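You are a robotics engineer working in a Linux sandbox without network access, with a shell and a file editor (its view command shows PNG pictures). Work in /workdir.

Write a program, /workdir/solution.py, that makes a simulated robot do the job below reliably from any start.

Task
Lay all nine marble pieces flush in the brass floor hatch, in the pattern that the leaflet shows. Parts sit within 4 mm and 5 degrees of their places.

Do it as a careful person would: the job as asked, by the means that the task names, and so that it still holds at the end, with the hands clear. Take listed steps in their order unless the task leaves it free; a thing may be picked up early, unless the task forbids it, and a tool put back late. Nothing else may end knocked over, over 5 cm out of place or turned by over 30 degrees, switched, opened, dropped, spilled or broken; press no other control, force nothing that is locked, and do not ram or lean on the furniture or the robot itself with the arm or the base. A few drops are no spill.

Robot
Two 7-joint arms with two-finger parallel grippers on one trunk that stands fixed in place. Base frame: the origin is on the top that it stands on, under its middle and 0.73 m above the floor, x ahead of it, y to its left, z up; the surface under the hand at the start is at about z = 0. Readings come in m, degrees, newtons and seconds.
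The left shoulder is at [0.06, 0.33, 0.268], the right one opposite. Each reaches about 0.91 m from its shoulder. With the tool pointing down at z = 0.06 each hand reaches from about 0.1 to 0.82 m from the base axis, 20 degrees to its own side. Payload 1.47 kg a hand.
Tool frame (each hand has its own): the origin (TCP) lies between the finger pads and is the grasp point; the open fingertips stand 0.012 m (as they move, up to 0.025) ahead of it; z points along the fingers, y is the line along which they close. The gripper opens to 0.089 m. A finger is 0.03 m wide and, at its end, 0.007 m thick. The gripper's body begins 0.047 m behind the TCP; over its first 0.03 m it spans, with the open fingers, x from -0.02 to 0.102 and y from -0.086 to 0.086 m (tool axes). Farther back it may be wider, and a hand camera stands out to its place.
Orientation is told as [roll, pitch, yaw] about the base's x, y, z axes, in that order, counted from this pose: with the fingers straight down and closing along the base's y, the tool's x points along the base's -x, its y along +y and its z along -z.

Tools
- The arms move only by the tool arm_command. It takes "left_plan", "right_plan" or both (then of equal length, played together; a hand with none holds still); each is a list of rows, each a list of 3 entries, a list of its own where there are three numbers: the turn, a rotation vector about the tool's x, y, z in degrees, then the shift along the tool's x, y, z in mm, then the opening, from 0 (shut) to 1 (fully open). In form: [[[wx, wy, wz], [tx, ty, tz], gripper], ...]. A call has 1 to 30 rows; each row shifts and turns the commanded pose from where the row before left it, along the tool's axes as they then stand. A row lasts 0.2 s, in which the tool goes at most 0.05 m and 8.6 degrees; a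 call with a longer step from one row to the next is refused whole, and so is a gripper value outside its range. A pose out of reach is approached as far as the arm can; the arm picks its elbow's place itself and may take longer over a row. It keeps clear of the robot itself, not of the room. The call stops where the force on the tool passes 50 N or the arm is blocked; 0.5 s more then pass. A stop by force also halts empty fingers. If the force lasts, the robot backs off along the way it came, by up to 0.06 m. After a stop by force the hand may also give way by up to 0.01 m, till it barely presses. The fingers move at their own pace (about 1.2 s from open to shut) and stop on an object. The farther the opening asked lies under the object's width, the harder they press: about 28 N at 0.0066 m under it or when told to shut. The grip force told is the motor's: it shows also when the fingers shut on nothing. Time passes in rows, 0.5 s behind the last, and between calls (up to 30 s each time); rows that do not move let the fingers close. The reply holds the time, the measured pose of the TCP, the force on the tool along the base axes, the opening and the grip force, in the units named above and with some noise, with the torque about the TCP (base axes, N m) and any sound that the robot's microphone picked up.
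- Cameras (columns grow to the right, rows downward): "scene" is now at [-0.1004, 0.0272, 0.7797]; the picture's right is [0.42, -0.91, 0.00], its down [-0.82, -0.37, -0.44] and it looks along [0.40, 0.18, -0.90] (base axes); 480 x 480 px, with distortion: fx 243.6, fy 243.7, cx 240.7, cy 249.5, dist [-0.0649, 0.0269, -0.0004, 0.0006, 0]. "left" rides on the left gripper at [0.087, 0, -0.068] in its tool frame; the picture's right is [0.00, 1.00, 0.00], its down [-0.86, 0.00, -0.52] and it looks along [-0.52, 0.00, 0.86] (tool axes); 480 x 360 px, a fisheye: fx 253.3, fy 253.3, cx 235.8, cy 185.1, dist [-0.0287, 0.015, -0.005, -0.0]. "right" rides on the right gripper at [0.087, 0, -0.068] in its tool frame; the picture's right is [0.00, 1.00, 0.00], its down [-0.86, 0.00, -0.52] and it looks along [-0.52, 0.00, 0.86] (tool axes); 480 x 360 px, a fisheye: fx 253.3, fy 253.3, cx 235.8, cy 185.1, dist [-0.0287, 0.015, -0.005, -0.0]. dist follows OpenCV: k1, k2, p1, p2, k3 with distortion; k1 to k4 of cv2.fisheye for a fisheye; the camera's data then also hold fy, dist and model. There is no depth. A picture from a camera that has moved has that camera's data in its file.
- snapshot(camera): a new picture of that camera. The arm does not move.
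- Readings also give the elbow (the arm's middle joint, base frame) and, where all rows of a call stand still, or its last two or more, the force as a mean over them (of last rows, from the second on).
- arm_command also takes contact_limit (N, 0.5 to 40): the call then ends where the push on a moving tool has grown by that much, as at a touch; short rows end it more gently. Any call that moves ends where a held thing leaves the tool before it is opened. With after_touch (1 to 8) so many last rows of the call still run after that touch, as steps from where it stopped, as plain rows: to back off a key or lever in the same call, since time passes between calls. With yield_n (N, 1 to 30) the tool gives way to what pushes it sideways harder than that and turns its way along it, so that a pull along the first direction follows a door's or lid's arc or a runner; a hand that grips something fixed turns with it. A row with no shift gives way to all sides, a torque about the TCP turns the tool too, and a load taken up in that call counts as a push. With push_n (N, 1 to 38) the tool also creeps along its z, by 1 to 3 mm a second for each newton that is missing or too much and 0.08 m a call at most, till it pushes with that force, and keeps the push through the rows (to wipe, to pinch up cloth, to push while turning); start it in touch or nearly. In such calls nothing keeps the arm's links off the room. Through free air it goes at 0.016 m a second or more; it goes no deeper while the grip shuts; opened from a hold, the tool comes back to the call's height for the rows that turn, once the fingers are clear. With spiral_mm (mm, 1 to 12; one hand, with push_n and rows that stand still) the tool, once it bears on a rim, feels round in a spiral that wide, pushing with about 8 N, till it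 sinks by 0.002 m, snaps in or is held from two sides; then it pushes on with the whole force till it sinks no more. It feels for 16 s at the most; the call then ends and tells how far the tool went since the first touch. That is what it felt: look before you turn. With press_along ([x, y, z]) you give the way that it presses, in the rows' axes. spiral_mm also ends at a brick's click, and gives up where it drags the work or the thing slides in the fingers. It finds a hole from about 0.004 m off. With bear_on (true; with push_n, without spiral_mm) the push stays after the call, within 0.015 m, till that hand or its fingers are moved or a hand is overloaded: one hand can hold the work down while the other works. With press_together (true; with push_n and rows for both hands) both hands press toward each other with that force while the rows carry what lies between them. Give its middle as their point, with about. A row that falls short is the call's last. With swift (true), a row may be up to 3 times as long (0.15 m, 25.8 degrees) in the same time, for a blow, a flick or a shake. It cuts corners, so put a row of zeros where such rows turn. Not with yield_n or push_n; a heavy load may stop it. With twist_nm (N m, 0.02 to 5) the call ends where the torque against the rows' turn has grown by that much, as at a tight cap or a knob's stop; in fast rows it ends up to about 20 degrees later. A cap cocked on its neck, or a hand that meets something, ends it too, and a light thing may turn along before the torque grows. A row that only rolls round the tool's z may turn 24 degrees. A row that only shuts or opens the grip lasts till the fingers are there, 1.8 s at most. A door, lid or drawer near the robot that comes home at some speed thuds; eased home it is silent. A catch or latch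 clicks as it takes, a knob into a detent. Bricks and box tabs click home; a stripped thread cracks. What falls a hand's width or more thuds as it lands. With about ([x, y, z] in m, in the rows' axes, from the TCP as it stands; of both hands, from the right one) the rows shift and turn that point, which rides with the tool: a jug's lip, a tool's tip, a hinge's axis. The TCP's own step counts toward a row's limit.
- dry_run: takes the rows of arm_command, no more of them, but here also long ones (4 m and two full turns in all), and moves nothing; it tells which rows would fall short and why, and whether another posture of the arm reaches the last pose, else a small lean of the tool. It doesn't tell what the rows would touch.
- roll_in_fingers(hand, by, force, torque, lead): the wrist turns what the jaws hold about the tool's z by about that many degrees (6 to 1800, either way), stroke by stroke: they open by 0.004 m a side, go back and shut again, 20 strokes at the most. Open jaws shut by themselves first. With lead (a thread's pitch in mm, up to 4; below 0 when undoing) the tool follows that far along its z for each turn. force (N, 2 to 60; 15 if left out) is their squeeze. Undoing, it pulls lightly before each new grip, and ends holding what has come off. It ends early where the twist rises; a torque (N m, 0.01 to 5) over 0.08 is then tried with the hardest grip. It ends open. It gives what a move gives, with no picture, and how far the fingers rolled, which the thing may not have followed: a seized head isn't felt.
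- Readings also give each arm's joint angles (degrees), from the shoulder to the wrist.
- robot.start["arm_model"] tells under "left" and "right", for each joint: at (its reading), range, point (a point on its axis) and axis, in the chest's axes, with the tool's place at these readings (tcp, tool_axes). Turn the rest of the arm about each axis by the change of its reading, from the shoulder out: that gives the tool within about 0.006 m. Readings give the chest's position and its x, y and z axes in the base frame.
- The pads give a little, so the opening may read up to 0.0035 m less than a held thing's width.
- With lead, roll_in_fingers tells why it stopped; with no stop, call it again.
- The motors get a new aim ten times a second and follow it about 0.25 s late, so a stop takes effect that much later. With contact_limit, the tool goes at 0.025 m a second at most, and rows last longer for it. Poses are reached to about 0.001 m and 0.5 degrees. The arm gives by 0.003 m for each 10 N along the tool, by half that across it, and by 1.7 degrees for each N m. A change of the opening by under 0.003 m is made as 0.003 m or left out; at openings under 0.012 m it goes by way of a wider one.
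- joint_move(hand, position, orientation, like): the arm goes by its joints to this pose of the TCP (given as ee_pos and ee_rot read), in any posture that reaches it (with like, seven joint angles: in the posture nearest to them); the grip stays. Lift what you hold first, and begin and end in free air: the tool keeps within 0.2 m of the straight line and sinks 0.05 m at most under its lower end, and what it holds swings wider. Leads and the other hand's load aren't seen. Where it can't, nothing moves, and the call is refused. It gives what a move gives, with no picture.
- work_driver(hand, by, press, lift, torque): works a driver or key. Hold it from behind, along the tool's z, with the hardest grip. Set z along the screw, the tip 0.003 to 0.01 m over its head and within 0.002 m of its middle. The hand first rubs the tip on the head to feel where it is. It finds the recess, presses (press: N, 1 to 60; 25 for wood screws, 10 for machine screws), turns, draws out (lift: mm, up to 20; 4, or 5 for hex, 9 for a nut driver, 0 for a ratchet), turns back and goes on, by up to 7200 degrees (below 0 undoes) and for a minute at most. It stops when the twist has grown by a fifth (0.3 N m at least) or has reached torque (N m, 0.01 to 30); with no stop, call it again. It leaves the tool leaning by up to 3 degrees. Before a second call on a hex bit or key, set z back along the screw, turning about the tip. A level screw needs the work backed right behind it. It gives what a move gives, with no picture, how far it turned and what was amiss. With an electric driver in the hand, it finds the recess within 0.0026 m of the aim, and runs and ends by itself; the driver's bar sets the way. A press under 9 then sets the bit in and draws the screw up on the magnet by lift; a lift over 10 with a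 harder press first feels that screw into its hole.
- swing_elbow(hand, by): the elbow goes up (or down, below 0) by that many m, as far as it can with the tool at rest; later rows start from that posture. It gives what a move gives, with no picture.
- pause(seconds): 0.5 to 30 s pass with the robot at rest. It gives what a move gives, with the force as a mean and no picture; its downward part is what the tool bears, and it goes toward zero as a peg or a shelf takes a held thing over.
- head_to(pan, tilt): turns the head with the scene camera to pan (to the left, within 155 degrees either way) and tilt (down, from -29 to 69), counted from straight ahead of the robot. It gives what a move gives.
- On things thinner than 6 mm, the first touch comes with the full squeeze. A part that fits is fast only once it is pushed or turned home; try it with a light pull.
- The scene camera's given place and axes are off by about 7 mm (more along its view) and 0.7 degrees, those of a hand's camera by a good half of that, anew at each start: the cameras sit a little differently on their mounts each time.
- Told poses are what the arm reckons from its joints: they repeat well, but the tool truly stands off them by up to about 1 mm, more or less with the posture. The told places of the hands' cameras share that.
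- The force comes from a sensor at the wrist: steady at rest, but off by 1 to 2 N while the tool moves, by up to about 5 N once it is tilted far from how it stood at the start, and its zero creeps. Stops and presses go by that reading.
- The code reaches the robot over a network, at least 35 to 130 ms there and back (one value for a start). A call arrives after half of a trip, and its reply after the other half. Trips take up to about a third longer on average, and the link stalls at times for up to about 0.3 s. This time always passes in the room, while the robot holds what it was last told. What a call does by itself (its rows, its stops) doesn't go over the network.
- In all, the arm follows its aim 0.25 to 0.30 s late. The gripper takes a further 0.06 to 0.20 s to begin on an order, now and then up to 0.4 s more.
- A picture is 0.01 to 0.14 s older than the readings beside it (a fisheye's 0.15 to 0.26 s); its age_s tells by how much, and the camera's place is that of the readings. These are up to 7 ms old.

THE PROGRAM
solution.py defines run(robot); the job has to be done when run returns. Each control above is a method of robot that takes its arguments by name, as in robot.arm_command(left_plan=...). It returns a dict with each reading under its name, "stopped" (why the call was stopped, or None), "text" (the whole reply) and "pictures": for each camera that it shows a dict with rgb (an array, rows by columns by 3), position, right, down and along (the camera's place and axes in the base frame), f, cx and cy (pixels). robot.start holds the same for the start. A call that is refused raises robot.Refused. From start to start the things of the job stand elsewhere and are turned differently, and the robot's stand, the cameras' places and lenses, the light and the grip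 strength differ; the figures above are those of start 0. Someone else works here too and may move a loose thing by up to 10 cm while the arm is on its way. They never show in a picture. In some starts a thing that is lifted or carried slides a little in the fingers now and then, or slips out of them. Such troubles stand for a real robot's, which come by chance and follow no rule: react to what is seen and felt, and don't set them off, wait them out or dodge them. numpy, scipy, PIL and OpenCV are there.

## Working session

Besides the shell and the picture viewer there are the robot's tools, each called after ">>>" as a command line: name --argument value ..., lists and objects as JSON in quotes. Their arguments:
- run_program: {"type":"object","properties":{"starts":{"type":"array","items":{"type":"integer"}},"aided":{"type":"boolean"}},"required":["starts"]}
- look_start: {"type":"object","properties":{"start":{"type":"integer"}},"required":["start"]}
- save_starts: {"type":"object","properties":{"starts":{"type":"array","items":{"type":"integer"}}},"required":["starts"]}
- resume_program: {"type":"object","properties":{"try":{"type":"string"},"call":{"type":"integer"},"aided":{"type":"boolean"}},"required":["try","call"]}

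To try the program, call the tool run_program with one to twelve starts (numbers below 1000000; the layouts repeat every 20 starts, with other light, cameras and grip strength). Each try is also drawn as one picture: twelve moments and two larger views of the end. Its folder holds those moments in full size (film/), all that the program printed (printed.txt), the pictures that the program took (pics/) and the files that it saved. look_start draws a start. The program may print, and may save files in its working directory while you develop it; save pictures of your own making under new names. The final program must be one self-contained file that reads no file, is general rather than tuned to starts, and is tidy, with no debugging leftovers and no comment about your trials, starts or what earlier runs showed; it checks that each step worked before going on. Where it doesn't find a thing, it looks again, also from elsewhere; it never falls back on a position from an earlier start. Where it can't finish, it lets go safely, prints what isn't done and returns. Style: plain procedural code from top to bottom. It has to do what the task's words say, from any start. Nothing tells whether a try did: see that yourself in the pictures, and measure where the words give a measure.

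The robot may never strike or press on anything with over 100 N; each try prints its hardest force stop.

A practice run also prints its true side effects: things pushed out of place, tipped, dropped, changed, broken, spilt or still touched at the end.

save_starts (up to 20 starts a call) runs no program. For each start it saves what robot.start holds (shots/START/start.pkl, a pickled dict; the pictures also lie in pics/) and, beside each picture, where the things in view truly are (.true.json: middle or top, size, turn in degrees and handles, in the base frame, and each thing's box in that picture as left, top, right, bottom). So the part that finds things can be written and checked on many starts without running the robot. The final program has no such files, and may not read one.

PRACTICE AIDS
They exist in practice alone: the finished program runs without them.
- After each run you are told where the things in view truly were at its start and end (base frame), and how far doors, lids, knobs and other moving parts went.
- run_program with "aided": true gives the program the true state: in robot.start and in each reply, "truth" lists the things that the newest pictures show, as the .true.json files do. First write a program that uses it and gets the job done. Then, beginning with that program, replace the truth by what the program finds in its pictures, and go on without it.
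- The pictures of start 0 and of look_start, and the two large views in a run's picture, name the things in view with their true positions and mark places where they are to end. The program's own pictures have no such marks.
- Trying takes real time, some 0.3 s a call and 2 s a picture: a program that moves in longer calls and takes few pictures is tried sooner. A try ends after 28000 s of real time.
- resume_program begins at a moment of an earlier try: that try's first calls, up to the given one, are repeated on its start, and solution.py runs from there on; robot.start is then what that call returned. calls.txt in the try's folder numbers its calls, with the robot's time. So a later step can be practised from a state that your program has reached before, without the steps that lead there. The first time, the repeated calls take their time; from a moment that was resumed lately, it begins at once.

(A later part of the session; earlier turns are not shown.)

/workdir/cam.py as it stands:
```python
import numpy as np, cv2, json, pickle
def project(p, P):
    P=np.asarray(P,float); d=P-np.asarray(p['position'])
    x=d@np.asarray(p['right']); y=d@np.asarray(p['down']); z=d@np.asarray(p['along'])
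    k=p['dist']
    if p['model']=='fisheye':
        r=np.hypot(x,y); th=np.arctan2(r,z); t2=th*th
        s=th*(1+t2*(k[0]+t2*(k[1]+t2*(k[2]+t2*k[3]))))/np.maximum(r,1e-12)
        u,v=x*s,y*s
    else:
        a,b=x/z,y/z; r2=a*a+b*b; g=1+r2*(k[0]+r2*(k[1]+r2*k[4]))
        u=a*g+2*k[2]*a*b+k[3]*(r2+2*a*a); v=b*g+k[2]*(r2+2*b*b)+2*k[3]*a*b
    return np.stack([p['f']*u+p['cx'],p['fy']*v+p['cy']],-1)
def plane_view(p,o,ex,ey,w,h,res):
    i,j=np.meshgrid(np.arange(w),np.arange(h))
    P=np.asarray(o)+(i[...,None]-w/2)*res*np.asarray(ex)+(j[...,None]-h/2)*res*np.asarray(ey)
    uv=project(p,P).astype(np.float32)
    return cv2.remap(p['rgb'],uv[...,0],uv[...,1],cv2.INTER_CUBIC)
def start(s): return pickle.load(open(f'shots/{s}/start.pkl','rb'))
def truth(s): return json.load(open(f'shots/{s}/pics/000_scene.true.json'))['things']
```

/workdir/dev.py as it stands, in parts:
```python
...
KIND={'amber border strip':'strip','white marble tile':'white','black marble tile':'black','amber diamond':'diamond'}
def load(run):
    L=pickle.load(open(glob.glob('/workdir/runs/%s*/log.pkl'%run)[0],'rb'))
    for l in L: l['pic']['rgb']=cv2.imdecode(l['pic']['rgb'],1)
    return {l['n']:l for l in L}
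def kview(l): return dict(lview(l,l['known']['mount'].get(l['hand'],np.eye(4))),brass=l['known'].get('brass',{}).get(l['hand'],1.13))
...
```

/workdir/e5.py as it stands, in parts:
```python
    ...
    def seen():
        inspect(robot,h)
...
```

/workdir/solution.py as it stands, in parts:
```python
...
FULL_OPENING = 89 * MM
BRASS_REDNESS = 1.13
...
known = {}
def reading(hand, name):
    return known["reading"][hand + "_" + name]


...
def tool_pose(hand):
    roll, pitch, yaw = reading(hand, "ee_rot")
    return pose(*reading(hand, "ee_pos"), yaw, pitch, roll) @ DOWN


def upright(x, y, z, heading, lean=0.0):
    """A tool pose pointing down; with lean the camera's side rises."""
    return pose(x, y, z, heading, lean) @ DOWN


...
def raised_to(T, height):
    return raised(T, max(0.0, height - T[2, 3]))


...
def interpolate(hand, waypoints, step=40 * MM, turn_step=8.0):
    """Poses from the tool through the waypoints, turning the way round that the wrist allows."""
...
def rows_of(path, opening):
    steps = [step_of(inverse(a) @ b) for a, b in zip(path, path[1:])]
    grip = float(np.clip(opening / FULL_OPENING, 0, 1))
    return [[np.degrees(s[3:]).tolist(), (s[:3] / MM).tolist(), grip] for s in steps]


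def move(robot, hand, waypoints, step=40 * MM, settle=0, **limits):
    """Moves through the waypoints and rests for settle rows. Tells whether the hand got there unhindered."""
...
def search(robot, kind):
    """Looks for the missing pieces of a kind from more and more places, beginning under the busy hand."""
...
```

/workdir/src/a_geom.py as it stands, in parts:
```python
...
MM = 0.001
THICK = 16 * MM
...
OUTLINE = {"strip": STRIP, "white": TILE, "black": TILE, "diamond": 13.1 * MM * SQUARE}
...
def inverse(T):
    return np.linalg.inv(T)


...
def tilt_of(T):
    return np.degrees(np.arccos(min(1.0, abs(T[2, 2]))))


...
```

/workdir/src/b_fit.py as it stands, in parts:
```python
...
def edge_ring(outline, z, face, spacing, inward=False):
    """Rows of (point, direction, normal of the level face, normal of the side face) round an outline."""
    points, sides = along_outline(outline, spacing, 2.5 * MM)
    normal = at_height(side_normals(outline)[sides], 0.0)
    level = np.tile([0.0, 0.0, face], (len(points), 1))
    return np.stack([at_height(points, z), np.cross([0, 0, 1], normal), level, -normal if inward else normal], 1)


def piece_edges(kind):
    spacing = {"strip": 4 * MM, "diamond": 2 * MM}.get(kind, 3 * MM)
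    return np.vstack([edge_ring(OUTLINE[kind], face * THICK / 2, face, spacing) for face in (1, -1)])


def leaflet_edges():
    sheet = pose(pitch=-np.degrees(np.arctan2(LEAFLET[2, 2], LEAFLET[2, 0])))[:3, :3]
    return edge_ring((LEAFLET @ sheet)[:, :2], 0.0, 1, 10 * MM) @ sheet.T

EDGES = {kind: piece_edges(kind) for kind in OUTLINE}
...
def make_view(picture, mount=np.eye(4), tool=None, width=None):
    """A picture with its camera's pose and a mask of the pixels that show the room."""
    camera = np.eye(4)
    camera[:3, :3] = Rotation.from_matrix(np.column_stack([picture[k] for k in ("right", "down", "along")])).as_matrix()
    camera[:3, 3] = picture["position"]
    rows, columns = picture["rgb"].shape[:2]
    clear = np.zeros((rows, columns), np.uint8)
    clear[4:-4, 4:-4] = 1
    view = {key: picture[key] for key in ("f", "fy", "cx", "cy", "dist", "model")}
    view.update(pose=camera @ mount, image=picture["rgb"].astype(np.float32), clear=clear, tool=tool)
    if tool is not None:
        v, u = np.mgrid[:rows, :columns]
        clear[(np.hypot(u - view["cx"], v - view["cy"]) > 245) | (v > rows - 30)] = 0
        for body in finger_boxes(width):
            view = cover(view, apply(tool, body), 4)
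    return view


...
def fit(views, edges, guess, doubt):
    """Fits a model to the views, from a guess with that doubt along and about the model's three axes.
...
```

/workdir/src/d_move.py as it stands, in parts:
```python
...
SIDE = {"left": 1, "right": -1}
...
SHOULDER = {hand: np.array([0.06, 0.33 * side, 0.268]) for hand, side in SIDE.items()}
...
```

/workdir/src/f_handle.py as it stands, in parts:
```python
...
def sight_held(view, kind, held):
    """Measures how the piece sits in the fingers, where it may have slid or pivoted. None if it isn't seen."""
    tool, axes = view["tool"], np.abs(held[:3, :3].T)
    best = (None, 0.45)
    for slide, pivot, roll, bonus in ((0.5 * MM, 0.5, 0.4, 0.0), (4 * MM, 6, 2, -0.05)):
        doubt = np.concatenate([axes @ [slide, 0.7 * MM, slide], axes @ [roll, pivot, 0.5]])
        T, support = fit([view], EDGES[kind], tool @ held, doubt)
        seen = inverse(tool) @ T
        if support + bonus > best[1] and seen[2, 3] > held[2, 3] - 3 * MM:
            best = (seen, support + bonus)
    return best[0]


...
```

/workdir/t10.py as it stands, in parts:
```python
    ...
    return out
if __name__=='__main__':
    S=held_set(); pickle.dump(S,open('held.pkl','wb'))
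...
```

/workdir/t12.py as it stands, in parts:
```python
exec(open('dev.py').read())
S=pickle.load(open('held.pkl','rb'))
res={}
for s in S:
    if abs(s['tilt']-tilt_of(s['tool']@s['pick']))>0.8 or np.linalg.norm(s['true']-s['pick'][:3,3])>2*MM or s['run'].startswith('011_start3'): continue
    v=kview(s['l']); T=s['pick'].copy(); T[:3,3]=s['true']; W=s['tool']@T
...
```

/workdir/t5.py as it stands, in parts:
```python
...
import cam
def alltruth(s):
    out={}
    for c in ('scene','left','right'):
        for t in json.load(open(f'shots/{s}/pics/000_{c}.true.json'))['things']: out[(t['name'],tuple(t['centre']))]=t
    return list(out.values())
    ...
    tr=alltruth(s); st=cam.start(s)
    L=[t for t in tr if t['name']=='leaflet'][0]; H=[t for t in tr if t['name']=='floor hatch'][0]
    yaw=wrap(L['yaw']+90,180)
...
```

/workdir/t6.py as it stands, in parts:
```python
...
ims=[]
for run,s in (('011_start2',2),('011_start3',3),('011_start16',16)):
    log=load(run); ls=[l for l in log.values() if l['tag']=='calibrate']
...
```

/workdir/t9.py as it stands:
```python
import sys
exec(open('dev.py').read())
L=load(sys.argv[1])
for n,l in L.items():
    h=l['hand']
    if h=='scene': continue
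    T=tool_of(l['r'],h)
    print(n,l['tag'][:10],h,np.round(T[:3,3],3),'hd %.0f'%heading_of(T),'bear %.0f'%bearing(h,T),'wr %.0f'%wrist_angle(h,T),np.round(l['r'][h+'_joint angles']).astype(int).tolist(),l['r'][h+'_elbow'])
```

```bash
cd /workdir && cat > t13.py <<'E'
exec(open('dev.py').read())
import sys
S=[s for s in pickle.load(open('held.pkl','rb')) if not (s['run']=='011_start3' and s['n']>173) and not (s['run']=='011_start16' and s['n']>160) and not (s['run']=='011_start2' and 98<s['n']<106)]
def edges_for(kind,top,bot):
    spacing = {"strip": 4 * MM, "diamond": 2 * MM}.get(kind, 3 * MM)
    out=[]
    for face,ins in ((1,top),(-1,bot)):
        e=edge_ring(OUTLINE[kind], face * THICK / 2, face, spacing); e[:,0]-=ins*MM*e[:,3]; out.append(e)
    return np.vstack(out)
def bare(v):
    c=np.zeros_like(v['clear']); c[4:-30,4:-4]=1
    y,x=np.mgrid[:c.shape[0],:c.shape[1]]; c[np.hypot(x-v['cx'],y-v['cy'])>245]=0
    return dict(v,clear=c)
def run(name,f):
    R={}
    for s in S:
        v=kview(s['l']); seen,sup=f(v,s['kind'],s['pick'])
        W=s['tool']@seen
        R.setdefault(s['kind'],[]).append([*((seen[:3,3]-s['true'])/MM),tilt_of(W)-s['tilt'],sup])
    print(name)
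    for k,r in R.items():
        r=np.array(r); print('   %-8s'%k,len(r),'mean',np.round(r.mean(0),2),'sd',np.round(r.std(0),2),'max',np.round(np.abs(r[:,:4]).max(0),1),'minsup %.2f'%r[:,4].min())
    return R
def one(top,bot,unmask,dx,dz,piv,roll):
    def f(v,kind,held):
        if unmask: v=bare(v)
        axes=np.abs(held[:3,:3].T)
        doubt=np.concatenate([axes@[dx*MM,0.7*MM,dz*MM],axes@[roll,piv,0.5]])
        T,sup=fit([v],edges_for(kind,top,bot),v['tool']@held,doubt)
        return inverse(v['tool'])@T,sup
    return f
if __name__=='__main__':
    run('pick',lambda v,k,h:(h,1))
    for a in [(0,0,0,4,4,6,2),(0,0.9,0,4,4,6,2),(0,0,1,4,4,6,2),(0,0.9,1,4,4,6,2),(0.15,1.0,1,4,4,6,2),(0.15,1.0,1,1.5,3,3,1)]:
        run(str(a),one(*a))
E
time python3 t13.py
```

```text
pick
   strip    61 mean [-0.36  0.03 -0.47  0.08  1.  ] sd [0.72 0.35 1.24 0.31 0.  ] max [2.1 1.  4.4 0.9] minsup 1.00
   white    22 mean [-0.07  0.06 -0.45 -0.05  1.  ] sd [0.5  0.31 1.09 0.46 0.  ] max [1.1 0.7 3.4 1.7] minsup 1.00
   black    30 mean [-1.05 -0.02  0.18 -0.01  1.  ] sd [0.49 0.33 1.15 0.68 0.  ] max [2.4 0.7 3.3 1.9] minsup 1.00
   diamond  13 mean [-0.32  0.1   0.12  0.05  1.  ] sd [0.55 0.33 0.42 0.3  0.  ] max [1.3 0.6 0.9 0.5] minsup 1.00
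(0, 0, 0, 4, 4, 6, 2)
   strip    61 mean [-0.46 -0.11  0.71  0.43  0.88] sd [0.89 0.61 0.77 0.58 0.03] max [2.1 1.4 2.1 2.2] minsup 0.81
   white    22 mean [-1.99  0.1   1.47  0.36  0.9 ] sd [1.   0.6  1.29 2.   0.07] max [3.2 1.3 3.4 4.5] minsup 0.75
   black    30 mean [-0.1   0.07 -0.01  1.14  0.87] sd [3.71 0.55 3.37 1.75 0.05] max [7.3 1.1 6.8 5.1] minsup 0.75
   diamond  13 mean [-1.5   0.1   1.78 -0.03  0.89] sd [3.2  0.33 2.54 2.24 0.06] max [6.3 0.6 5.  3.6] minsup 0.78
(0, 0.9, 0, 4, 4, 6, 2)
   strip    61 mean [0.28 0.03 0.03 2.   0.85] sd [1.41 0.61 1.41 0.62 0.04] max [5.7 1.6 5.  3. ] minsup 0.77
   white    22 mean [ 0.71  0.14 -1.03  0.36  0.9 ] sd [0.91 0.58 1.16 0.73 0.07] max [3.8 1.2 5.7 2.6] minsup 0.75
   black    30 mean [ 0.7   0.08 -0.72  1.02  0.87] sd [2.41 0.52 2.38 1.64 0.05] max [6.9 1.1 6.7 6. ] minsup 0.73
   diamond  13 mean [ 0.11  0.1   0.41 -0.04  0.9 ] sd [1.36 0.33 0.89 1.03 0.05] max [3.7 0.6 2.4 2. ] minsup 0.78
(0, 0, 1, 4, 4, 6, 2)
   strip    61 mean [-0.63 -0.11  0.84  0.35  0.83] sd [0.71 0.61 0.68 0.52 0.05] max [2.  1.3 1.9 2.1] minsup 0.75
   white    22 mean [-1.29  0.23  0.86 -0.07  0.86] sd [0.59 0.78 0.51 1.37 0.06] max [2.2 1.7 1.7 2.2] minsup 0.72
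   black    30 mean [-1.3   0.11  1.14  0.71  0.8 ] sd [1.58 0.69 1.11 1.08 0.04] max [5.2 1.6 4.4 5. ] minsup 0.70
   diamond  13 mean [-2.68  0.27  2.9  -0.48  0.84] sd [0.93 0.57 0.39 2.3  0.03] max [4.6 1.2 3.6 3.6] minsup 0.78
(0, 0.9, 1, 4, 4, 6, 2)
   strip    61 mean [-0.24  0.08  0.55  2.1   0.81] sd [0.75 0.61 0.74 0.62 0.04] max [1.8 1.5 2.2 3.2] minsup 0.74
   white    22 mean [ 0.02  0.14 -0.17  0.17  0.86] sd [0.61 0.71 0.51 0.69 0.05] max [1.3 1.5 1.4 1.4] minsup 0.73
   black    30 mean [-0.61  0.06  0.74  0.46  0.81] sd [0.78 0.73 0.6  0.75 0.05] max [2.1 1.7 1.9 2.3] minsup 0.68
   diamond  13 mean [-0.88  0.27  1.43 -0.03  0.82] sd [0.74 0.49 0.46 1.25 0.03] max [2.6 1.  2.1 2. ] minsup 0.76
(0.15, 1.0, 1, 4, 4, 6, 2)
   strip    61 mean [ 0.29  0.04 -0.25  1.8   0.82] sd [0.73 0.62 0.7  0.54 0.04] max [2.  1.5 3.1 2.9] minsup 0.74
   white    22 mean [ 0.4   0.15 -0.55  0.1   0.87] sd [0.61 0.71 0.51 0.75 0.05] max [1.6 1.5 1.8 1.4] minsup 0.74
   black    30 mean [-0.2   0.05  0.33  0.42  0.81] sd [0.77 0.73 0.58 0.74 0.05] max [1.7 1.7 1.5 2.2] minsup 0.69
   diamond  13 mean [-0.29  0.24  0.8  -0.14  0.83] sd [0.79 0.49 0.41 1.44 0.03] max [2.1 1.  1.5 2.3] minsup 0.77
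(0.15, 1.0, 1, 1.5, 3, 3, 1)
   strip    61 mean [ 0.3  -0.04 -0.27  0.71  0.8 ] sd [0.72 0.6  0.72 0.45 0.04] max [1.9 1.3 2.9 2.3] minsup 0.73
   white    22 mean [ 0.37  0.15 -0.52  0.04  0.87] sd [0.59 0.72 0.51 0.75 0.05] max [1.6 1.5 1.8 1.4] minsup 0.74
   black    30 mean [-0.25  0.05  0.38  0.33  0.81] sd [0.74 0.73 0.55 0.7  0.05] max [1.7 1.7 1.5 2.1] minsup 0.68
   diamond  13 mean [-0.29  0.26  0.81 -0.21  0.83] sd [0.69 0.52 0.43 1.4  0.03] max [1.9 1.1 1.5 2.2] minsup 0.77
real	0m13.430s
user	0m22.739s
sys	0m0.140s
```

```bash
cd /workdir && cat t5.py | head -30; cat > t14.py <<'E'
exec(open('dev.py').read())
src=open('t5.py').read()
import re
exec(src[src.index('def alltruth'):].split('\nif ')[0].split('\nfor ')[0])
for s in range(20):
    tr=alltruth(s)
    tr=list(tr.values()) if isinstance(tr,dict) else tr
    h=[t for t in tr if t['name']=='floor hatch'][0]['centre']
    out=[]
    for t in tr:
        if t['name'] in KIND:
            c=np.array(t['centre'][:2]); rl,rr=(np.linalg.norm(c-SHOULDER[k][:2]) for k in SIDE)
            if min(rl,rr)<0.225: out.append('%s%s(%.0f,%.0f) r%.0f'%('L' if rl<rr else 'R',KIND[t['name']][0],c[0]*1000,c[1]*1000,min(rl,rr)*1000))
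    print(s,'hatch',h[:2],'dL %.3f'%np.linalg.norm(np.array(h[:2])-SHOULDER['left'][:2]),out)
E
python3 t14.py
```

```text
from dev import *
import cam
def alltruth(s):
    out={}
    for c in ('scene','left','right'):
        for t in json.load(open(f'shots/{s}/pics/000_{c}.true.json'))['things']: out[(t['name'],tuple(t['centre']))]=t
    return list(out.values())
if __name__=='__main__':
  for s in range(20):
    tr=alltruth(s); st=cam.start(s)
    L=[t for t in tr if t['name']=='leaflet'][0]; H=[t for t in tr if t['name']=='floor hatch'][0]
    yaw=wrap(L['yaw']+90,180)
    Lt=pose(*L['centre'][:2],0,yaw)@pose(x=-0.0965)
    v=make_view(st['pictures']['scene']); Le=find_leaflet(v)
    known.update(leaflet=Lt,hatch=pose(*H['centre'][:2],RIM_TOP,wrap(H['yaw'],90)))
    rooms=[]
    for n,k,T in PLACES:
        best=max(room_by_leaflet(apply(known['hatch']@T@grasp_pose(k,turn),HAND_BODY)) for turn in ((0,180) if k=='strip' else (0,90,180,270)))
        rooms.append(round(best*1000))
    pr=[]
    for t in tr:
        if t['name'] in KIND:
            k=KIND[t['name']]; T=pose(*t['centre'],t['yaw'])
            pr.append(round(1000*max(room_by_leaflet(apply(T@grasp_pose(k,turn),HAND_BODY)) for turn in ((0,180) if k=='strip' else (0,90,180,270)))))
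    print(s,'err',None if Le is None else desc(inverse(Lt)@Le)[:38],'place',min(rooms),'pick',min(pr),len(pr),[t['name'] for t in tr if t['name'] not in KIND and t['name'] not in('leaflet','floor hatch','blue parts board')])
0 hatch [0.324, 0.23] dL 0.282 ['Ls(185,489) r202']
1 hatch [0.302, 0.162] dL 0.295 ['Ls(230,367) r174']
2 hatch [0.333, 0.165] dL 0.319 ['Ls(231,380) r178', 'Rb(125,-147) r194']
3 hatch [0.339, 0.179] dL 0.317 ['Ls(224,418) r186', 'Rb(134,-136) r208']
4 hatch [0.3, 0.215] dL 0.266 ['Ls(220,458) r205']
5 hatch [0.31, 0.108] dL 0.334 ['Ls(243,346) r184', 'Rb(193,-191) r192']
6 hatch [0.358, 0.168] dL 0.339 ['Ls(230,423) r194']
7 hatch [0.3, 0.165] dL 0.291 ['Ls(230,366) r174']
8 hatch [0.269, 0.119] dL 0.297 ['Ls(181,330) r121', 'Ls(237,330) r177', 'Rb(166,-152) r207']
9 hatch [0.316, 0.126] dL 0.327 ['Ls(214,336) r154', 'Rb(157,-168) r189']
10 hatch [0.359, 0.173] dL 0.338 ['Ls(222,428) r189', 'Rb(108,-171) r166']
11 hatch [0.311, 0.159] dL 0.304 ['Ls(208,345) r149', 'Rb(187,-151) r219']
12 hatch [0.338, 0.17] dL 0.321 ['Ls(235,398) r188']
13 hatch [0.331, 0.058] dL 0.384 ['Ls(213,260) r168', 'Rb(217,-304) r159']
14 hatch [0.343, 0.173] dL 0.324 ['Ls(231,380) r178', 'Rb(178,-228) r156']
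15 hatch [0.3, 0.215] dL 0.266 ['Ls(200,485) r209']
16 hatch [0.347, 0.068] dL 0.389 ['Ls(231,280) r178', 'Rb(232,-254) r188']
17 hatch [0.324, 0.156] dL 0.316 ['Ls(231,411) r189', 'Ls(282,358) r224', 'Rb(250,-214) r223']
18 hatch [0.309, 0.133] dL 0.318 ['Ls(231,330) r171', 'Rb(243,-200) r224']
19 hatch [0.3, 0.165] dL 0.291 ['Ls(198,324) r138']
```

```bash
cd /workdir && for r in 015_start3 014_start16 011_start2 015_start8 015_start19; do echo == $r; python3 t9.py $r | awk -F'[][]' '{split($6,e,","); split($4,j,","); if (e[3]<0.46 || j[4]>178) print}' | cut -c1-150 | head -14; done
```

```text
== 015_start3
158 pick left [0.224 0.419 0.149] hd 134 bear 28 wr 105 [-30, -63, 1, 174, 1, 69, -76] [-0.1461, 0.212, 0.4471]
160 pick left [0.224 0.421 0.109] hd 74 bear 29 wr 45 [-19, -59, -14, 179, -14, 60, -125] [-0.1581, 0.2701, 0.462]
162 pick left [0.223 0.42  0.078] hd 104 bear 29 wr 75 [-6, -57, -36, 181, -37, 57, -81] [-0.166, 0.3379, 0.4611]
== 014_start16
167 pick left [0.23  0.281 0.149] hd 120 bear -16 wr 136 [-6, -70, 23, 174, 22, 76, -63] [-0.1961, 0.283, 0.4128]
169 pick left [0.23 0.28 0.11] hd 60 bear -16 wr 76 [9, -64, 11, 181, 11, 63, -112] [-0.1801, 0.3581, 0.4419]
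171 pick left [0.231 0.281 0.081] hd 90 bear -16 wr 106 [47, -70, -48, 181, -49, 69, -42] [-0.0919, 0.5478, 0.4021]
200 pick left [ 0.247 -0.108  0.148] hd 37 bear -67 wr 104 [172, -54, -88, 118, -57, 76, -37] [0.3031, 0.311, 0.4389]
202 pick left [ 0.247 -0.106  0.11 ] hd -24 bear -67 wr 43 [173, -65, -88, 120, -68, 79, -93] [0.33, 0.3099, 0.3921]
204 pick left [ 0.247 -0.105  0.079] hd 6 bear -67 wr 73 [174, -64, -94, 122, -69, 73, -62] [0.3279, 0.3059, 0.3959]
211 align left [0.328 0.095 0.072] hd 83 bear -41 wr 124 [127, -63, -85, 146, -70, 71, -7] [0.2579, 0.505, 0.4042]
213 align left [0.326 0.092 0.059] hd 83 bear -42 wr 125 [127, -64, -88, 146, -72, 68, -7] [0.2599, 0.509, 0.397]
236 pick left [ 0.373 -0.122  0.147] hd 85 bear -55 wr 141 [175, -58, -97, 100, -58, 79, -4] [0.3139, 0.2981, 0.42]
238 pick left [ 0.374 -0.118  0.11 ] hd 26 bear -55 wr 81 [174, -66, -94, 103, -68, 81, -60] [0.334, 0.3051, 0.382]
240 pick left [ 0.373 -0.118  0.079] hd 56 bear -55 wr 111 [175, -65, -100, 105, -68, 75, -30] [0.333, 0.3021, 0.384]
279 pick left [ 0.324 -0.228  0.148] hd 168 bear -65 wr 233 [-75, -49, 120, 83, 43, 73, 29] [0.0429, 0.0878, 0.4411]
281 pick left [ 0.324 -0.222  0.106] hd 109 bear -64 wr 173 [-80, -46, 131, 88, 37, 64, -28] [0.0572, 0.093, 0.4492]
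283 pick left [ 0.324 -0.223  0.077] hd 139 bear -64 wr 203 [-77, -51, 127, 88, 44, 63, -1] [0.046, 0.0789, 0.4278]
== 011_start2
122 pick left [0.233 0.381 0.082] hd 90 bear 16 wr 73 [12, -66, -44, 181, -44, 65, -78] [-0.181, 0.4172, 0.4201]
149 pick left [0.2   0.175 0.149] hd 111 bear -48 wr 159 [87, -71, -42, 170, -39, 76, 11] [0.0832, 0.5972, 0.3991]
151 pick left [0.204 0.176 0.111] hd 51 bear -47 wr 98 [93, -81, -59, 172, -56, 80, -43] [0.119, 0.612, 0.3418]
153 pick left [0.198 0.17  0.073] hd 80 bear -49 wr 130 [97, -66, -63, 174, -61, 68, -8] [0.1369, 0.5799, 0.4099]
192 align left [0.324 0.104 0.076] hd -9 bear -40 wr 31 [125, -67, -83, 147, -71, 75, -98] [0.2571, 0.518, 0.3871]
194 align left [0.327 0.102 0.064] hd -10 bear -40 wr 31 [127, -68, -86, 145, -72, 74, -99] [0.263, 0.5151, 0.3831]
196 align left [0.324 0.103 0.065] hd -9 bear -41 wr 32 [126, -67, -85, 147, -73, 74, -98] [0.2601, 0.5173, 0.3859]
213 inspect left [0.355 0.162 0.105] hd -9 bear -30 wr 21 [112, -70, -76, 147, -68, 80, -109] [0.209, 0.5611, 0.3809]
227 align left [0.315 0.194 0.076] hd 81 bear -28 wr 109 [96, -53, -74, 159, -61, 61, -26] [0.1319, 0.5481, 0.4571]
229 align left [0.314 0.193 0.062] hd 81 bear -28 wr 109 [96, -52, -78, 160, -64, 57, -26] [0.1348, 0.549, 0.4561]
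== 015_start8
55 pick left [0.292 0.33  0.15 ] hd -60 bear -0 wr 300 [-42, -60, 42, 165, 38, 71, 88] [-0.0888, 0.1461, 0.4489]
137 pick left [0.236 0.328 0.15 ] hd 120 bear -1 wr 121 [3, -67, -3, 175, -3, 72, -57] [-0.1881, 0.3467, 0.432]
139 pick left [0.238 0.33  0.11 ] hd 60 bear -0 wr 60 [13, -64, -19, 180, -18, 64, -107] [-0.172, 0.402, 0.44]
141 pick left [0.237 0.33  0.079] hd 90 bear -0 wr 90 [32, -71, -51, 181, -51, 70, -57] [-0.1429, 0.507, 0.3938]
150 look_from left [0.272 0.19  0.17 ] hd 135 bear -33 wr 168 [91, -66, -50, 158, -45, 80, 29] [0.1049, 0.5822, 0.419]
153 look_from left [0.272 0.19  0.17 ] hd 45 bear -33 wr 78 [105, -83, -55, 156, -56, 96, -50] [0.176, 0.596, 0.334]
156 pick left [0.264 0.252 0.155] hd -178 bear -21 wr 203 [60, -77, -51, 168, -40, 76, 52] [-0.042, 0.5919, 0.3672]
158 pick left [0.268 0.244 0.113] hd 122 bear -22 wr 145 [68, -86, -68, 169, -57, 80, -2] [-0.005, 0.6178, 0.3091]
160 pick left [0.263 0.236 0.088] hd 152 bear -25 wr 177 [65, -78, -70, 174, -62, 70, 29] [-0.013, 0.607, 0.3489]
169 look_from left [0.267 0.21  0.17 ] hd 135 bear -30 wr 165 [89, -72, -50, 160, -47, 86, 29] [0.097, 0.5999, 0.3892]
172 look_from left [0.267 0.21  0.17 ] hd 45 bear -30 wr 75 [104, -90, -54, 158, -56, 102, -50] [0.171, 0.605, 0.3]
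204 pick left [0.271 0.342 0.15 ] hd -60 bear 3 wr 296 [-32, -60, 30, 170, 27, 69, 93] [-0.121, 0.185, 0.454]
268 look_from right [0.269 0.231 0.17 ] hd -135 bear 70 wr 156 [-66, -45, 117, 87, 41, 74, 1] [0.0119, -0.1061, 0.458]
368 look_from right [0.271 0.227 0.17 ] hd -135 bear 69 wr 155 [-66, -45, 117, 88, 41, 74, 1] [0.012, -0.107, 0.459]
== 015_start19
146 pick left [0.243 0.395 0.125] hd 85 bear 20 wr 66 [42, -55, -76, 150, -25, 85, -100] [-0.0802, 0.5219, 0.4471]
148 pick left [0.237 0.378 0.08 ] hd 13 bear 15 wr 358 [54, -71, -91, 148, -38, 90, -144] [-0.0621, 0.5839, 0.363]
150 pick left [0.216 0.358 0.072] hd 45 bear 10 wr 35 [39, -66, -86, 161, -39, 80, -124] [-0.112, 0.538, 0.3929]
164 pick left [0.269 0.36  0.149] hd 82 bear 8 wr 74 [30, -66, -38, 169, -36, 74, -75] [-0.1412, 0.4821, 0.4268]
166 pick left [0.269 0.359 0.11 ] hd 22 bear 8 wr 14 [39, -69, -54, 171, -51, 75, -126] [-0.1179, 0.529, 0.4]
168 pick left [0.27  0.36  0.082] hd 52 bear 8 wr 44 [35, -61, -56, 174, -54, 64, -98] [-0.1131, 0.5049, 0.4359]
```

```bash
cd /workdir && cp src/*.py old/ && python3 - <<'E'
import re
def sub(f,a,b):
    s=open(f).read(); assert s.count(a)==1,(f,a,s.count(a)); open(f,'w').write(s.replace(a,b))
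sub('src/b_fit.py','''def piece_edges(kind):
    spacing = {"strip": 4 * MM, "diamond": 2 * MM}.get(kind, 3 * MM)
    return np.vstack([edge_ring(OUTLINE[kind], face * THICK / 2, face, spacing) for face in (1, -1)])
''','''def piece_edges(kind):
    """A piece's upper and lower edges; the tiles and the diamond are undercut."""
    spacing = {"strip": 4 * MM, "diamond": 2 * MM}.get(kind, 3 * MM)
    top, bottom = (edge_ring(OUTLINE[kind], face * THICK / 2, face, spacing) for face in (1, -1))
    top[:, 0] -= 0.15 * MM * top[:, 3]
    bottom[:, 0] -= (0.3 if kind == "strip" else 1.0) * MM * bottom[:, 3]
    return np.vstack([top, bottom])
''')
sub('src/b_fit.py','''    """A picture with its camera's pose and a mask of the pixels that show the room."""''','''    """A picture with its camera's pose and masks: what the lens shows well, and what of that is clear of fingers."""''')
sub('src/b_fit.py','''clear=clear, tool=tool)''','''lens=clear, clear=clear, tool=tool)''')
sub('src/f_handle.py','''    for slide, pivot, roll, bonus in ((0.5 * MM, 0.5, 0.4, 0.0), (4 * MM, 6, 2, -0.05)):
        doubt = np.concatenate([axes @ [slide, 0.7 * MM, slide], axes @ [roll, pivot, 0.5]])
        T, support = fit([view], EDGES[kind], tool @ held, doubt)
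''','''    for slide, sag, pivot, roll, bonus in ((1.0, 2.5, 1.5, 0.5, 0.0), (4, 4, 7, 3, -0.06)):
        doubt = np.concatenate([axes @ [slide, 0.7, sag] * MM, axes @ [roll, pivot, 0.5]])
        T, support = fit([dict(view, clear=view["lens"])], EDGES[kind], tool @ held, doubt)
''')
E
cat > t15.py <<'E'
exec(open('t13.py').read().split("if __name__")[0])
def f(v,k,h):
    r=sight_held(v,k,h); return (r,1) if r is not None else (h,0)
R=run('sight_held',f)
S=[s for s in pickle.load(open('held.pkl','rb')) if (s['run']=='011_start16' and s['n']>160) or (s['run']=='011_start2' and 98<s['n']<106) or s['tilt']>=2 and np.linalg.norm(s['true']-s['pick'][:3,3])>2.5*MM]
for s in S:
    r,_=f(kview(s['l']),s['kind'],s['pick']); print(s['run'],s['n'],s['kind'],'true-pick',np.round((s['true']-s['pick'][:3,3])/MM,1),'err',np.round((r[:3,3]-s['true'])/MM,1),'tilt',s['tilt'],'%.1f'%tilt_of(s['tool']@r))
E
python3 t15.py
```

```text
sight_held
   strip    61 mean [-0.04 -0.11  0.01  0.18  1.  ] sd [0.66 0.62 0.56 0.37 0.  ] max [1.6 1.3 1.9 1.5] minsup 1.00
   white    22 mean [ 0.35  0.16 -0.49 -0.02  1.  ] sd [0.57 0.72 0.51 0.72 0.  ] max [1.6 1.5 1.8 1.3] minsup 1.00
   black    30 mean [-0.34  0.06  0.47  0.2   1.  ] sd [0.71 0.73 0.52 0.62 0.  ] max [1.7 1.7 1.5 1.8] minsup 1.00
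   diamond  13 mean [-0.26  0.27  0.8  -0.21  1.  ] sd [0.64 0.53 0.47 1.22 0.  ] max [1.8 1.1 1.4 2. ] minsup 1.00
011_start16 166 strip true-pick [ 0.2 -0.2  0.7] err [-0.9 -0.3 -0.9] tilt 0 0.1
011_start16 168 strip true-pick [-0.5 -0.5 -0.1] err [-0.8 -0.1 -1.7] tilt 7 5.7
011_start16 170 strip true-pick [-1.1  0.  -6.1] err [ 2.1 -1.   3.7] tilt 7 5.0
011_start16 191 strip true-pick [ 0.8 -0.3  0.7] err [-1.  -0.6  0.2] tilt 0 0.3
011_start16 193 strip true-pick [ 0.9 -0.5  0.9] err [-0.7 -0.2 -1.5] tilt 7 5.9
011_start16 195 strip true-pick [0.5 0.4 0.2] err [-1.2 -0.7 -0.4] tilt 8 7.7
011_start16 224 strip true-pick [ 0.7 -0.2  1.7] err [-1.1 -0.1 -0.3] tilt 0 0.3
011_start16 226 strip true-pick [-0.3 -0.4  1.8] err [ 0.5 -0.2 -2.2] tilt 7 5.5
011_start16 228 strip true-pick [0.1 0.  0.7] err [-1.4 -0.3 -0.6] tilt 7 6.6
011_start16 257 strip true-pick [0.7 0.2 1.2] err [-0.5 -0.5 -0.3] tilt 0 0.6
011_start16 259 strip true-pick [ 0.4 -0.1  1.1] err [-0.5 -0.2 -1.7] tilt 7 5.7
011_start16 261 strip true-pick [ 0.2 -0.5  0.2] err [ 1.3  0.  -0.1] tilt 7 3.9
011_start2 99 strip true-pick [0.1 0.5 0.2] err [-0.7 -0.8  0.1] tilt 6 4.9
011_start2 101 strip true-pick [-0.1  0.1 -0.4] err [-0.3 -0.4  0.2] tilt 6 4.2
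011_start2 103 strip true-pick [-0.2  1.1  0.4] err [-0.1 -1.2 -1. ] tilt 6 5.2
011_start2 105 strip true-pick [-0.7  0.2 -0.4] err [ 0.5 -0.3 -0.2] tilt 7 5.2
015_start19 407 black true-pick [ 1.9 -0.1 -1.8] err [-1.7  0.1  1.5] tilt 3 2.4
015_start19 415 black true-pick [ 1.8 -0.  -2. ] err [-1.7  0.1  0.9] tilt 3 3.0
015_start3 236 white true-pick [-0.1 -0.5  3.4] err [-0.2 -0.2  0.2] tilt 2 1.7
015_start3 304 black true-pick [0.7 0.6 3.3] err [ 0.3 -0.1 -0.5] tilt 2 0.8
```

```bash
cd /workdir && cat > e7.py <<'E'

def run(robot):
    known.update(reading=robot.start, busy="left", hatch=None, leaflet=None, loose=[], laid=[], doubted=[], failed=[], pressed=[],
                 opening={hand: FULL_OPENING for hand in SIDE}, mount={hand: np.eye(4) for hand in SIDE}, brass={hand: BRASS_REDNESS for hand in SIDE})
    def st(h,tag): print(tag,h,reading(h,'ee_pos'),np.round(reading(h,'joint angles')).astype(int).tolist(),reading(h,'elbow'),'t',known['reading']['time_s'],known['reading']['stopped'])
    def swing(h):
        try: known['reading']=robot.swing_elbow(hand=h,by=0.3); st(h,'swung'); print('   ',known['reading']['text'][:200].replace('\n',' | '))
        except robot.Refused as e: print('refused',e)
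    for h,s in SIDE.items():
        st(h,'start')
        move(robot,h,[raised_to(tool_pose(h),0.29)]); move(robot,h,[upright(0.3,0.27*s,0.29,90*s)]); st(h,'gate'); swing(h)
        move(robot,h,[upright(0.22,0.58*s,0.29,90*s)]); st(h,'rest'); swing(h)
    move(robot,'right',[upright(0.3,-0.27,0.2,-90)]); swing('right')
    import re
    for rest in [(0.22,0.58,0.29),(0.22,0.58,0.2),(0.06,0.6,0.25),(0.3,0.62,0.29),(0.15,0.66,0.29)]:
        move(robot,'left',[upright(*rest,90)]); swing('left')
        for x in (0.22,0.27,0.33):
            out=[]
            for z in (0.05,0.17,0.29):
                for hd in (0,-90,-180):
                    path=interpolate('right',[upright(x,0.05,z,hd)],0.15,45)
                    n=len(path)-1
                    path+=[upright(x,y,z,hd) for y in np.arange(0.07,0.42,0.02)]
                    t=robot.dry_run(right_plan=rows_of(path,0.05))['text']
                    m=re.search(r'fall short: row (\d+).*?: (.*?);',t)
                    out.append('%.2f%s'%(0.05+0.02*(int(m[1])-n),'' if 'other arm' in m[2] else '*') if m else 'ok')
            print(rest,'x',x,out)
    move(robot,'left',[upright(0.22,0.58,0.29,90)])
    move(robot,'right',[upright(0.33,0.06,0.17,-45),upright(0.33,0.2,0.17,-135),upright(0.27,0.2,0.17,-135)]); st('right','far')
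    move(robot,'right',[upright(0.3,-0.27,0.17,-90)]); st('right','gate'); swing('right')
    move(robot,'right',[upright(0.22,-0.58,0.29,-90)]); st('right','rest')
    move(robot,'left',[upright(0.3,0.27,0.2,90),upright(0.222,0.272,0.15,84),upright(0.222,0.272,0.07,54)]); st('left','close'); swing('left')
    move(robot,'left',[upright(0.3,0.27,0.08,54)]); st('left','gate'); swing('left')
    move(robot,'left',[upright(0.222,0.272,0.07,54)]); st('left','close')
    move(robot,'left',[upright(0.34,0.0,0.08,0)]); st('left','hatch')
    move(robot,'left',[upright(0.23,-0.118,0.15,64)]); st('left','far')
    move(robot,'left',[upright(0.32,-0.22,0.15,168)]); st('left','far')
    move(robot,'left',[upright(0.3,0.27,0.15,90)]); st('left','gate'); swing('left')
E
cat src/[a-z]_*.py e7.py > solution.py
```

```text
(no output)
```

>>> run_program --starts '[13]' --aided true

```text
start 13: the program ran to its end; ended at 87 s after 173 calls; force stops 0; side effects: none; picture: runs/016_start13/film.png
truly, at the start (base frame, m): floor hatch middle [0.331, 0.058, 0.011], turned -92.0 degrees; amber border strip middle [0.213, 0.26, 0.016], turned 54.0 degrees; white marble tile middle [0.227, -0.117, 0.016], turned -56.0 degrees; amber border strip middle [0.295, 0.292, 0.016], turned 85.0 degrees; black marble tile middle [0.365, -0.266, 0.016], turned 30.0 degrees; amber border strip middle [0.351, 0.287, 0.016], turned -95.0 degrees; white marble tile middle [0.401, -0.099, 0.016], turned -25.0 degrees; amber border strip middle [0.428, 0.333, 0.016], turned -104.0 degrees; black marble tile middle [0.217, -0.304, 0.008], turned -51.0 degrees; amber diamond middle [0.312, -0.163, 0.016], turned -98.0 degrees; leaflet middle [0.596, 0.067, 0.133],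 turned -91.0 degrees; blue parts board middle [0.312, -0.163, 0.004], turned -98.0 degrees; blue parts board middle [0.323, 0.289, 0.004], turned -95.0 degrees
truly, at the end (base frame, m): floor hatch middle [0.331, 0.058, 0.011], turned -92.0 degrees; amber border strip middle [0.213, 0.26, 0.016], turned 54.0 degrees; white marble tile middle [0.227, -0.117, 0.016], turned -56.0 degrees; amber border strip middle [0.295, 0.292, 0.016], turned 85.0 degrees; black marble tile middle [0.365, -0.266, 0.016], turned 30.0 degrees; amber border strip middle [0.351, 0.287, 0.016], turned -95.0 degrees; white marble tile middle [0.401, -0.099, 0.016], turned -25.0 degrees; amber border strip middle [0.428, 0.333, 0.016], turned -104.0 degrees; black marble tile middle [0.217, -0.304, 0.008], turned -51.0 degrees; amber diamond middle [0.312, -0.163, 0.016], turned -98.0 degrees; blue parts board middle [0.323, 0.289, 0.004], turned -95.0 degrees; leaflet middle [0.596, 0.067, 0.133], turned -91.0 degrees; yellow napkin middle [0.287, 0.692, 0.023], its own corners [[0.274, 0.702, 0.007], [0.323, 0.627, 0.005], [0.292, 0.656, 0.046], [0.3, 0.744, 0.005]], 15% lying open; white linen tub middle [0.3, 0.695, 0.015], turned -90.0 degrees
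', '0.29', '0.35*', '0.25', '0.31*', '0.31*']
(0.15, 0.66, 0.29) x 0.33 ['0.35*', '0.35*', '0.35*', '0.33*', '0.33*', '0.33*', '0.29*', '0.29*', '0.29*']
far right [0.2699, 0.1997, 0.1686] [44, 25, 29, 97, -13, 62, 32] [0.161, -0.1971, 0.5149] t 59.9 None
gate right [0.2992, -0.2699, 0.1695] [19, -44, -5, 163, -4, 61, -73] [-0.097, -0.388, 0.5139] t 63.1 None
swung right [0.2993, -0.27, 0.1695] [19, -44, -4, 163, -4, 61, -73] [-0.0971, -0.3871, 0.514] t 64.0 None
    time_s: 64.0 | left_ee_pos: [0.2189, 0.5798, 0.2905] | left_ee_rot: [-0.1, 0.1, 90.1] | left_wrist_force: [-0.3, -0.3, 0.0] | left_wrist_torque: [0.04, -0.03, 0.01] | left_gripper_width: 0.0889 | left_grip_force:
rest right [0.2205, -0.5807, 0.2896] [1, -51, -40, 136, -30, 88, -115] [-0.143, -0.367, 0.4819] t 66.5 None
close left [0.2217, 0.2722, 0.0702] [59, -84, -64, 181, -64, 83, -66] [-0.0501, 0.601, 0.3231] t 71.5 None
swung left [0.2216, 0.2726, 0.0698] [59, -84, -64, 181, -64, 83, -66] [-0.0499, 0.601, 0.3241] t 72.4 None
    time_s: 72.4 | left_ee_pos: [0.2216, 0.2726, 0.0698] | left_ee_rot: [-0.1, 0.1, 54.1] | left_wrist_force: [-0.2, -0.2, -0.1] | left_wrist_torque: [0.02, -0.02, 0.01] | left_gripper_width: 0.0889 | left_grip_force
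gate left [0.3008, 0.2702, 0.08] [77, -72, -72, 165, -67, 77, -63] [0.0479, 0.6071, 0.375] t 73.6 None
swung left [0.3004, 0.2701, 0.0802] [37, -32, -28, 171, -23, 41, -96] [-0.0202, 0.4209, 0.54] t 75.2 None
    time_s: 75.2 | left_ee_pos: [0.3004, 0.2701, 0.0802] | left_ee_rot: [0.2, 0.1, 54.1] | left_wrist_force: [-0.1, -0.2, 0.1] | left_wrist_torque: [0.03, -0.01, 0.01] | left_gripper_width: 0.0889 | left_grip_force: 
close left [0.222, 0.2717, 0.0702] [59, -85, -64, 181, -64, 84, -66] [-0.047, 0.6031, 0.3159] t 76.6 None
hatch left [0.3387, -0.0009, 0.0774] [150, -63, -91, 130, -69, 73, -84] [0.312, 0.4141, 0.402] t 79.0 None
far left [0.2295, -0.1174, 0.1506] [174, -47, -91, 118, -51, 70, -11] [0.2799, 0.2988, 0.466] t 81.6 None
far left [0.2382, -0.1238, 0.1519] [175, -48, -92, 116, -52, 71, -5] [0.2829, 0.296, 0.4619] t 82.6 None
gate left [0.3001, 0.27, 0.1497] [82, -82, -58, 160, -57, 93, -25] [0.0648, 0.6201, 0.337] t 85.4 None
swung left [0.3004, 0.2698, 0.1498] [33, -44, -20, 165, -16, 58, -63] [-0.071, 0.436, 0.5131] t 87.0 None
    time_s: 87.0 | left_ee_pos: [0.3004, 0.2698, 0.1498] | left_ee_rot: [-0.1, -0.1, 89.8] | left_wrist_force: [-0.2, 0.0, 0.2] | left_wrist_torque: [0.0, -0.02, 0.0] | left_gripper_width: 0.0889 | left_grip_force: 0
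```

```bash
cd /workdir && grep -v time_s runs/016_start13/printed.txt | cut -c1-170
```

```text
start left [0.5738, 0.0644, 0.2609] [0, 24, 35, 85, -14, 76, -144] [0.2168, 0.2988, 0.519] t 0.0 None
gate left [0.2994, 0.2699, 0.2901] [-14, -51, 19, 144, 15, 85, -93] [-0.1252, 0.265, 0.4921] t 4.0 None
swung left [0.2998, 0.2697, 0.2902] [-8, -49, 15, 144, 12, 84, -89] [-0.125, 0.29, 0.498] t 5.0 None
rest left [0.2197, 0.5791, 0.2896] [-20, -42, -27, 138, -18, 81, -128] [-0.1003, 0.297, 0.517] t 8.2 None
swung left [0.2197, 0.5791, 0.2906] [-46, -37, -9, 139, -5, 78, -142] [-0.039, 0.24, 0.534] t 9.4 None
start right [0.4063, -0.4452, 0.2802] [-64, -29, 37, 129, 18, 75, 145] [0.0421, -0.2229, 0.545] t 9.4 None
gate right [0.2997, -0.2705, 0.29] [17, -47, -2, 145, -2, 82, -74] [-0.1091, -0.384, 0.507] t 18.3 None
swung right [0.3001, -0.2702, 0.29] [17, -47, -2, 144, -2, 82, -74] [-0.1091, -0.384, 0.507] t 19.2 None
rest right [0.2189, -0.5796, 0.2884] [4, -54, -41, 137, -32, 90, -113] [-0.1501, -0.3779, 0.4731] t 21.6 None
swung right [0.2204, -0.5791, 0.2892] [-36, -38, -16, 139, -10, 78, -137] [-0.0619, -0.259, 0.53] t 23.1 None
swung right [0.3, -0.2706, 0.2012] [-2, -48, 14, 159, 11, 68, -87] [-0.1222, -0.312, 0.5031] t 26.8 None
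swung left [0.2207, 0.5801, 0.2896] [-46, -37, -9, 139, -5, 78, -142] [-0.039, 0.241, 0.5339] t 28.5 None
(0.22, 0.58, 0.29) x 0.22 ['0.29*', '0.33', '0.33', '0.21', '0.23', '0.23', '0.21', '0.23', '0.33*']
(0.22, 0.58, 0.29) x 0.27 ['0.37*', '0.37*', '0.37*', '0.23', '0.35*', '0.35*', '0.31*', '0.31*', '0.31*']
(0.22, 0.58, 0.29) x 0.33 ['0.35*', '0.35*', '0.35*', '0.33*', '0.33*', '0.33*', '0.29*', '0.29*', '0.29*']
swung left [0.2189, 0.5808, 0.1998] [-46, -34, -10, 152, -7, 62, -142] [-0.029, 0.25, 0.5401] t 33.6 None
(0.22, 0.58, 0.2) x 0.22 ['0.29*', '0.31', '0.33', '0.21', '0.23', '0.23', '0.21', '0.23', '0.33*']
(0.22, 0.58, 0.2) x 0.27 ['0.37*', '0.37*', '0.37*', '0.23', '0.35*', '0.35*', '0.31*', '0.31*', '0.31*']
(0.22, 0.58, 0.2) x 0.33 ['0.35*', '0.35*', '0.35*', '0.33*', '0.33*', '0.33*', '0.29*', '0.29*', '0.29*']
swung left [0.061, 0.5999, 0.2498] [-78, -42, -9, 149, -6, 74, -173] [0.0191, 0.1752, 0.519] t 39.3 None
(0.06, 0.6, 0.25) x 0.22 ['0.25', '0.25', '0.25', '0.25', '0.23', '0.23', '0.19', '0.19', '0.23']
(0.06, 0.6, 0.25) x 0.27 ['0.37*', '0.37*', '0.37*', '0.25', '0.29', '0.37*', '0.23', '0.31*', '0.31*']
(0.06, 0.6, 0.25) x 0.33 ['0.35*', '0.35*', '0.35*', '0.33*', '0.33*', '0.33*', '0.29*', '0.29*', '0.29*']
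swung left [0.2977, 0.6211, 0.2912] [-61, -20, 9, 127, 3, 73, -144] [0.0421, 0.2789, 0.5609] t 45.1 None
(0.3, 0.62, 0.29) x 0.22 ['0.27', '0.27', '0.27', '0.23', '0.23', '0.23', '0.19', '0.21', '0.25']
(0.3, 0.62, 0.29) x 0.27 ['0.37*', '0.37*', '0.37*', '0.25', '0.35*', '0.35*', '0.25', '0.31*', '0.31*']
(0.3, 0.62, 0.29) x 0.33 ['0.35*', '0.35*', '0.35*', '0.33*', '0.33*', '0.33*', '0.29*', '0.29*', '0.29*']
swung left [0.1522, 0.6595, 0.2897] [-70, -27, -4, 132, -2, 74, -163] [0.028, 0.251, 0.5529] t 50.3 None
(0.15, 0.66, 0.29) x 0.22 ['0.25', '0.25', '0.25', '0.25', '0.23', '0.23', '0.19', '0.21', '0.25']
(0.15, 0.66, 0.29) x 0.27 ['0.37*', '0.37*', '0.37*', '0.25', '0.29', '0.35*', '0.25', '0.31*', '0.31*']
(0.15, 0.66, 0.29) x 0.33 ['0.35*', '0.35*', '0.35*', '0.33*', '0.33*', '0.33*', '0.29*', '0.29*', '0.29*']
far right [0.2699, 0.1997, 0.1686] [44, 25, 29, 97, -13, 62, 32] [0.161, -0.1971, 0.5149] t 59.9 None
gate right [0.2992, -0.2699, 0.1695] [19, -44, -5, 163, -4, 61, -73] [-0.097, -0.388, 0.5139] t 63.1 None
swung right [0.2993, -0.27, 0.1695] [19, -44, -4, 163, -4, 61, -73] [-0.0971, -0.3871, 0.514] t 64.0 None
rest right [0.2205, -0.5807, 0.2896] [1, -51, -40, 136, -30, 88, -115] [-0.143, -0.367, 0.4819] t 66.5 None
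close left [0.2217, 0.2722, 0.0702] [59, -84, -64, 181, -64, 83, -66] [-0.0501, 0.601, 0.3231] t 71.5 None
swung left [0.2216, 0.2726, 0.0698] [59, -84, -64, 181, -64, 83, -66] [-0.0499, 0.601, 0.3241] t 72.4 None
gate left [0.3008, 0.2702, 0.08] [77, -72, -72, 165, -67, 77, -63] [0.0479, 0.6071, 0.375] t 73.6 None
swung left [0.3004, 0.2701, 0.0802] [37, -32, -28, 171, -23, 41, -96] [-0.0202, 0.4209, 0.54] t 75.2 None
close left [0.222, 0.2717, 0.0702] [59, -85, -64, 181, -64, 84, -66] [-0.047, 0.6031, 0.3159] t 76.6 None
hatch left [0.3387, -0.0009, 0.0774] [150, -63, -91, 130, -69, 73, -84] [0.312, 0.4141, 0.402] t 79.0 None
far left [0.2295, -0.1174, 0.1506] [174, -47, -91, 118, -51, 70, -11] [0.2799, 0.2988, 0.466] t 81.6 None
far left [0.2382, -0.1238, 0.1519] [175, -48, -92, 116, -52, 71, -5] [0.2829, 0.296, 0.4619] t 82.6 None
gate left [0.3001, 0.27, 0.1497] [82, -82, -58, 160, -57, 93, -25] [0.0648, 0.6201, 0.337] t 85.4 None
swung left [0.3004, 0.2698, 0.1498] [33, -44, -20, 165, -16, 58, -63] [-0.071, 0.436, 0.5131] t 87.0 None
```

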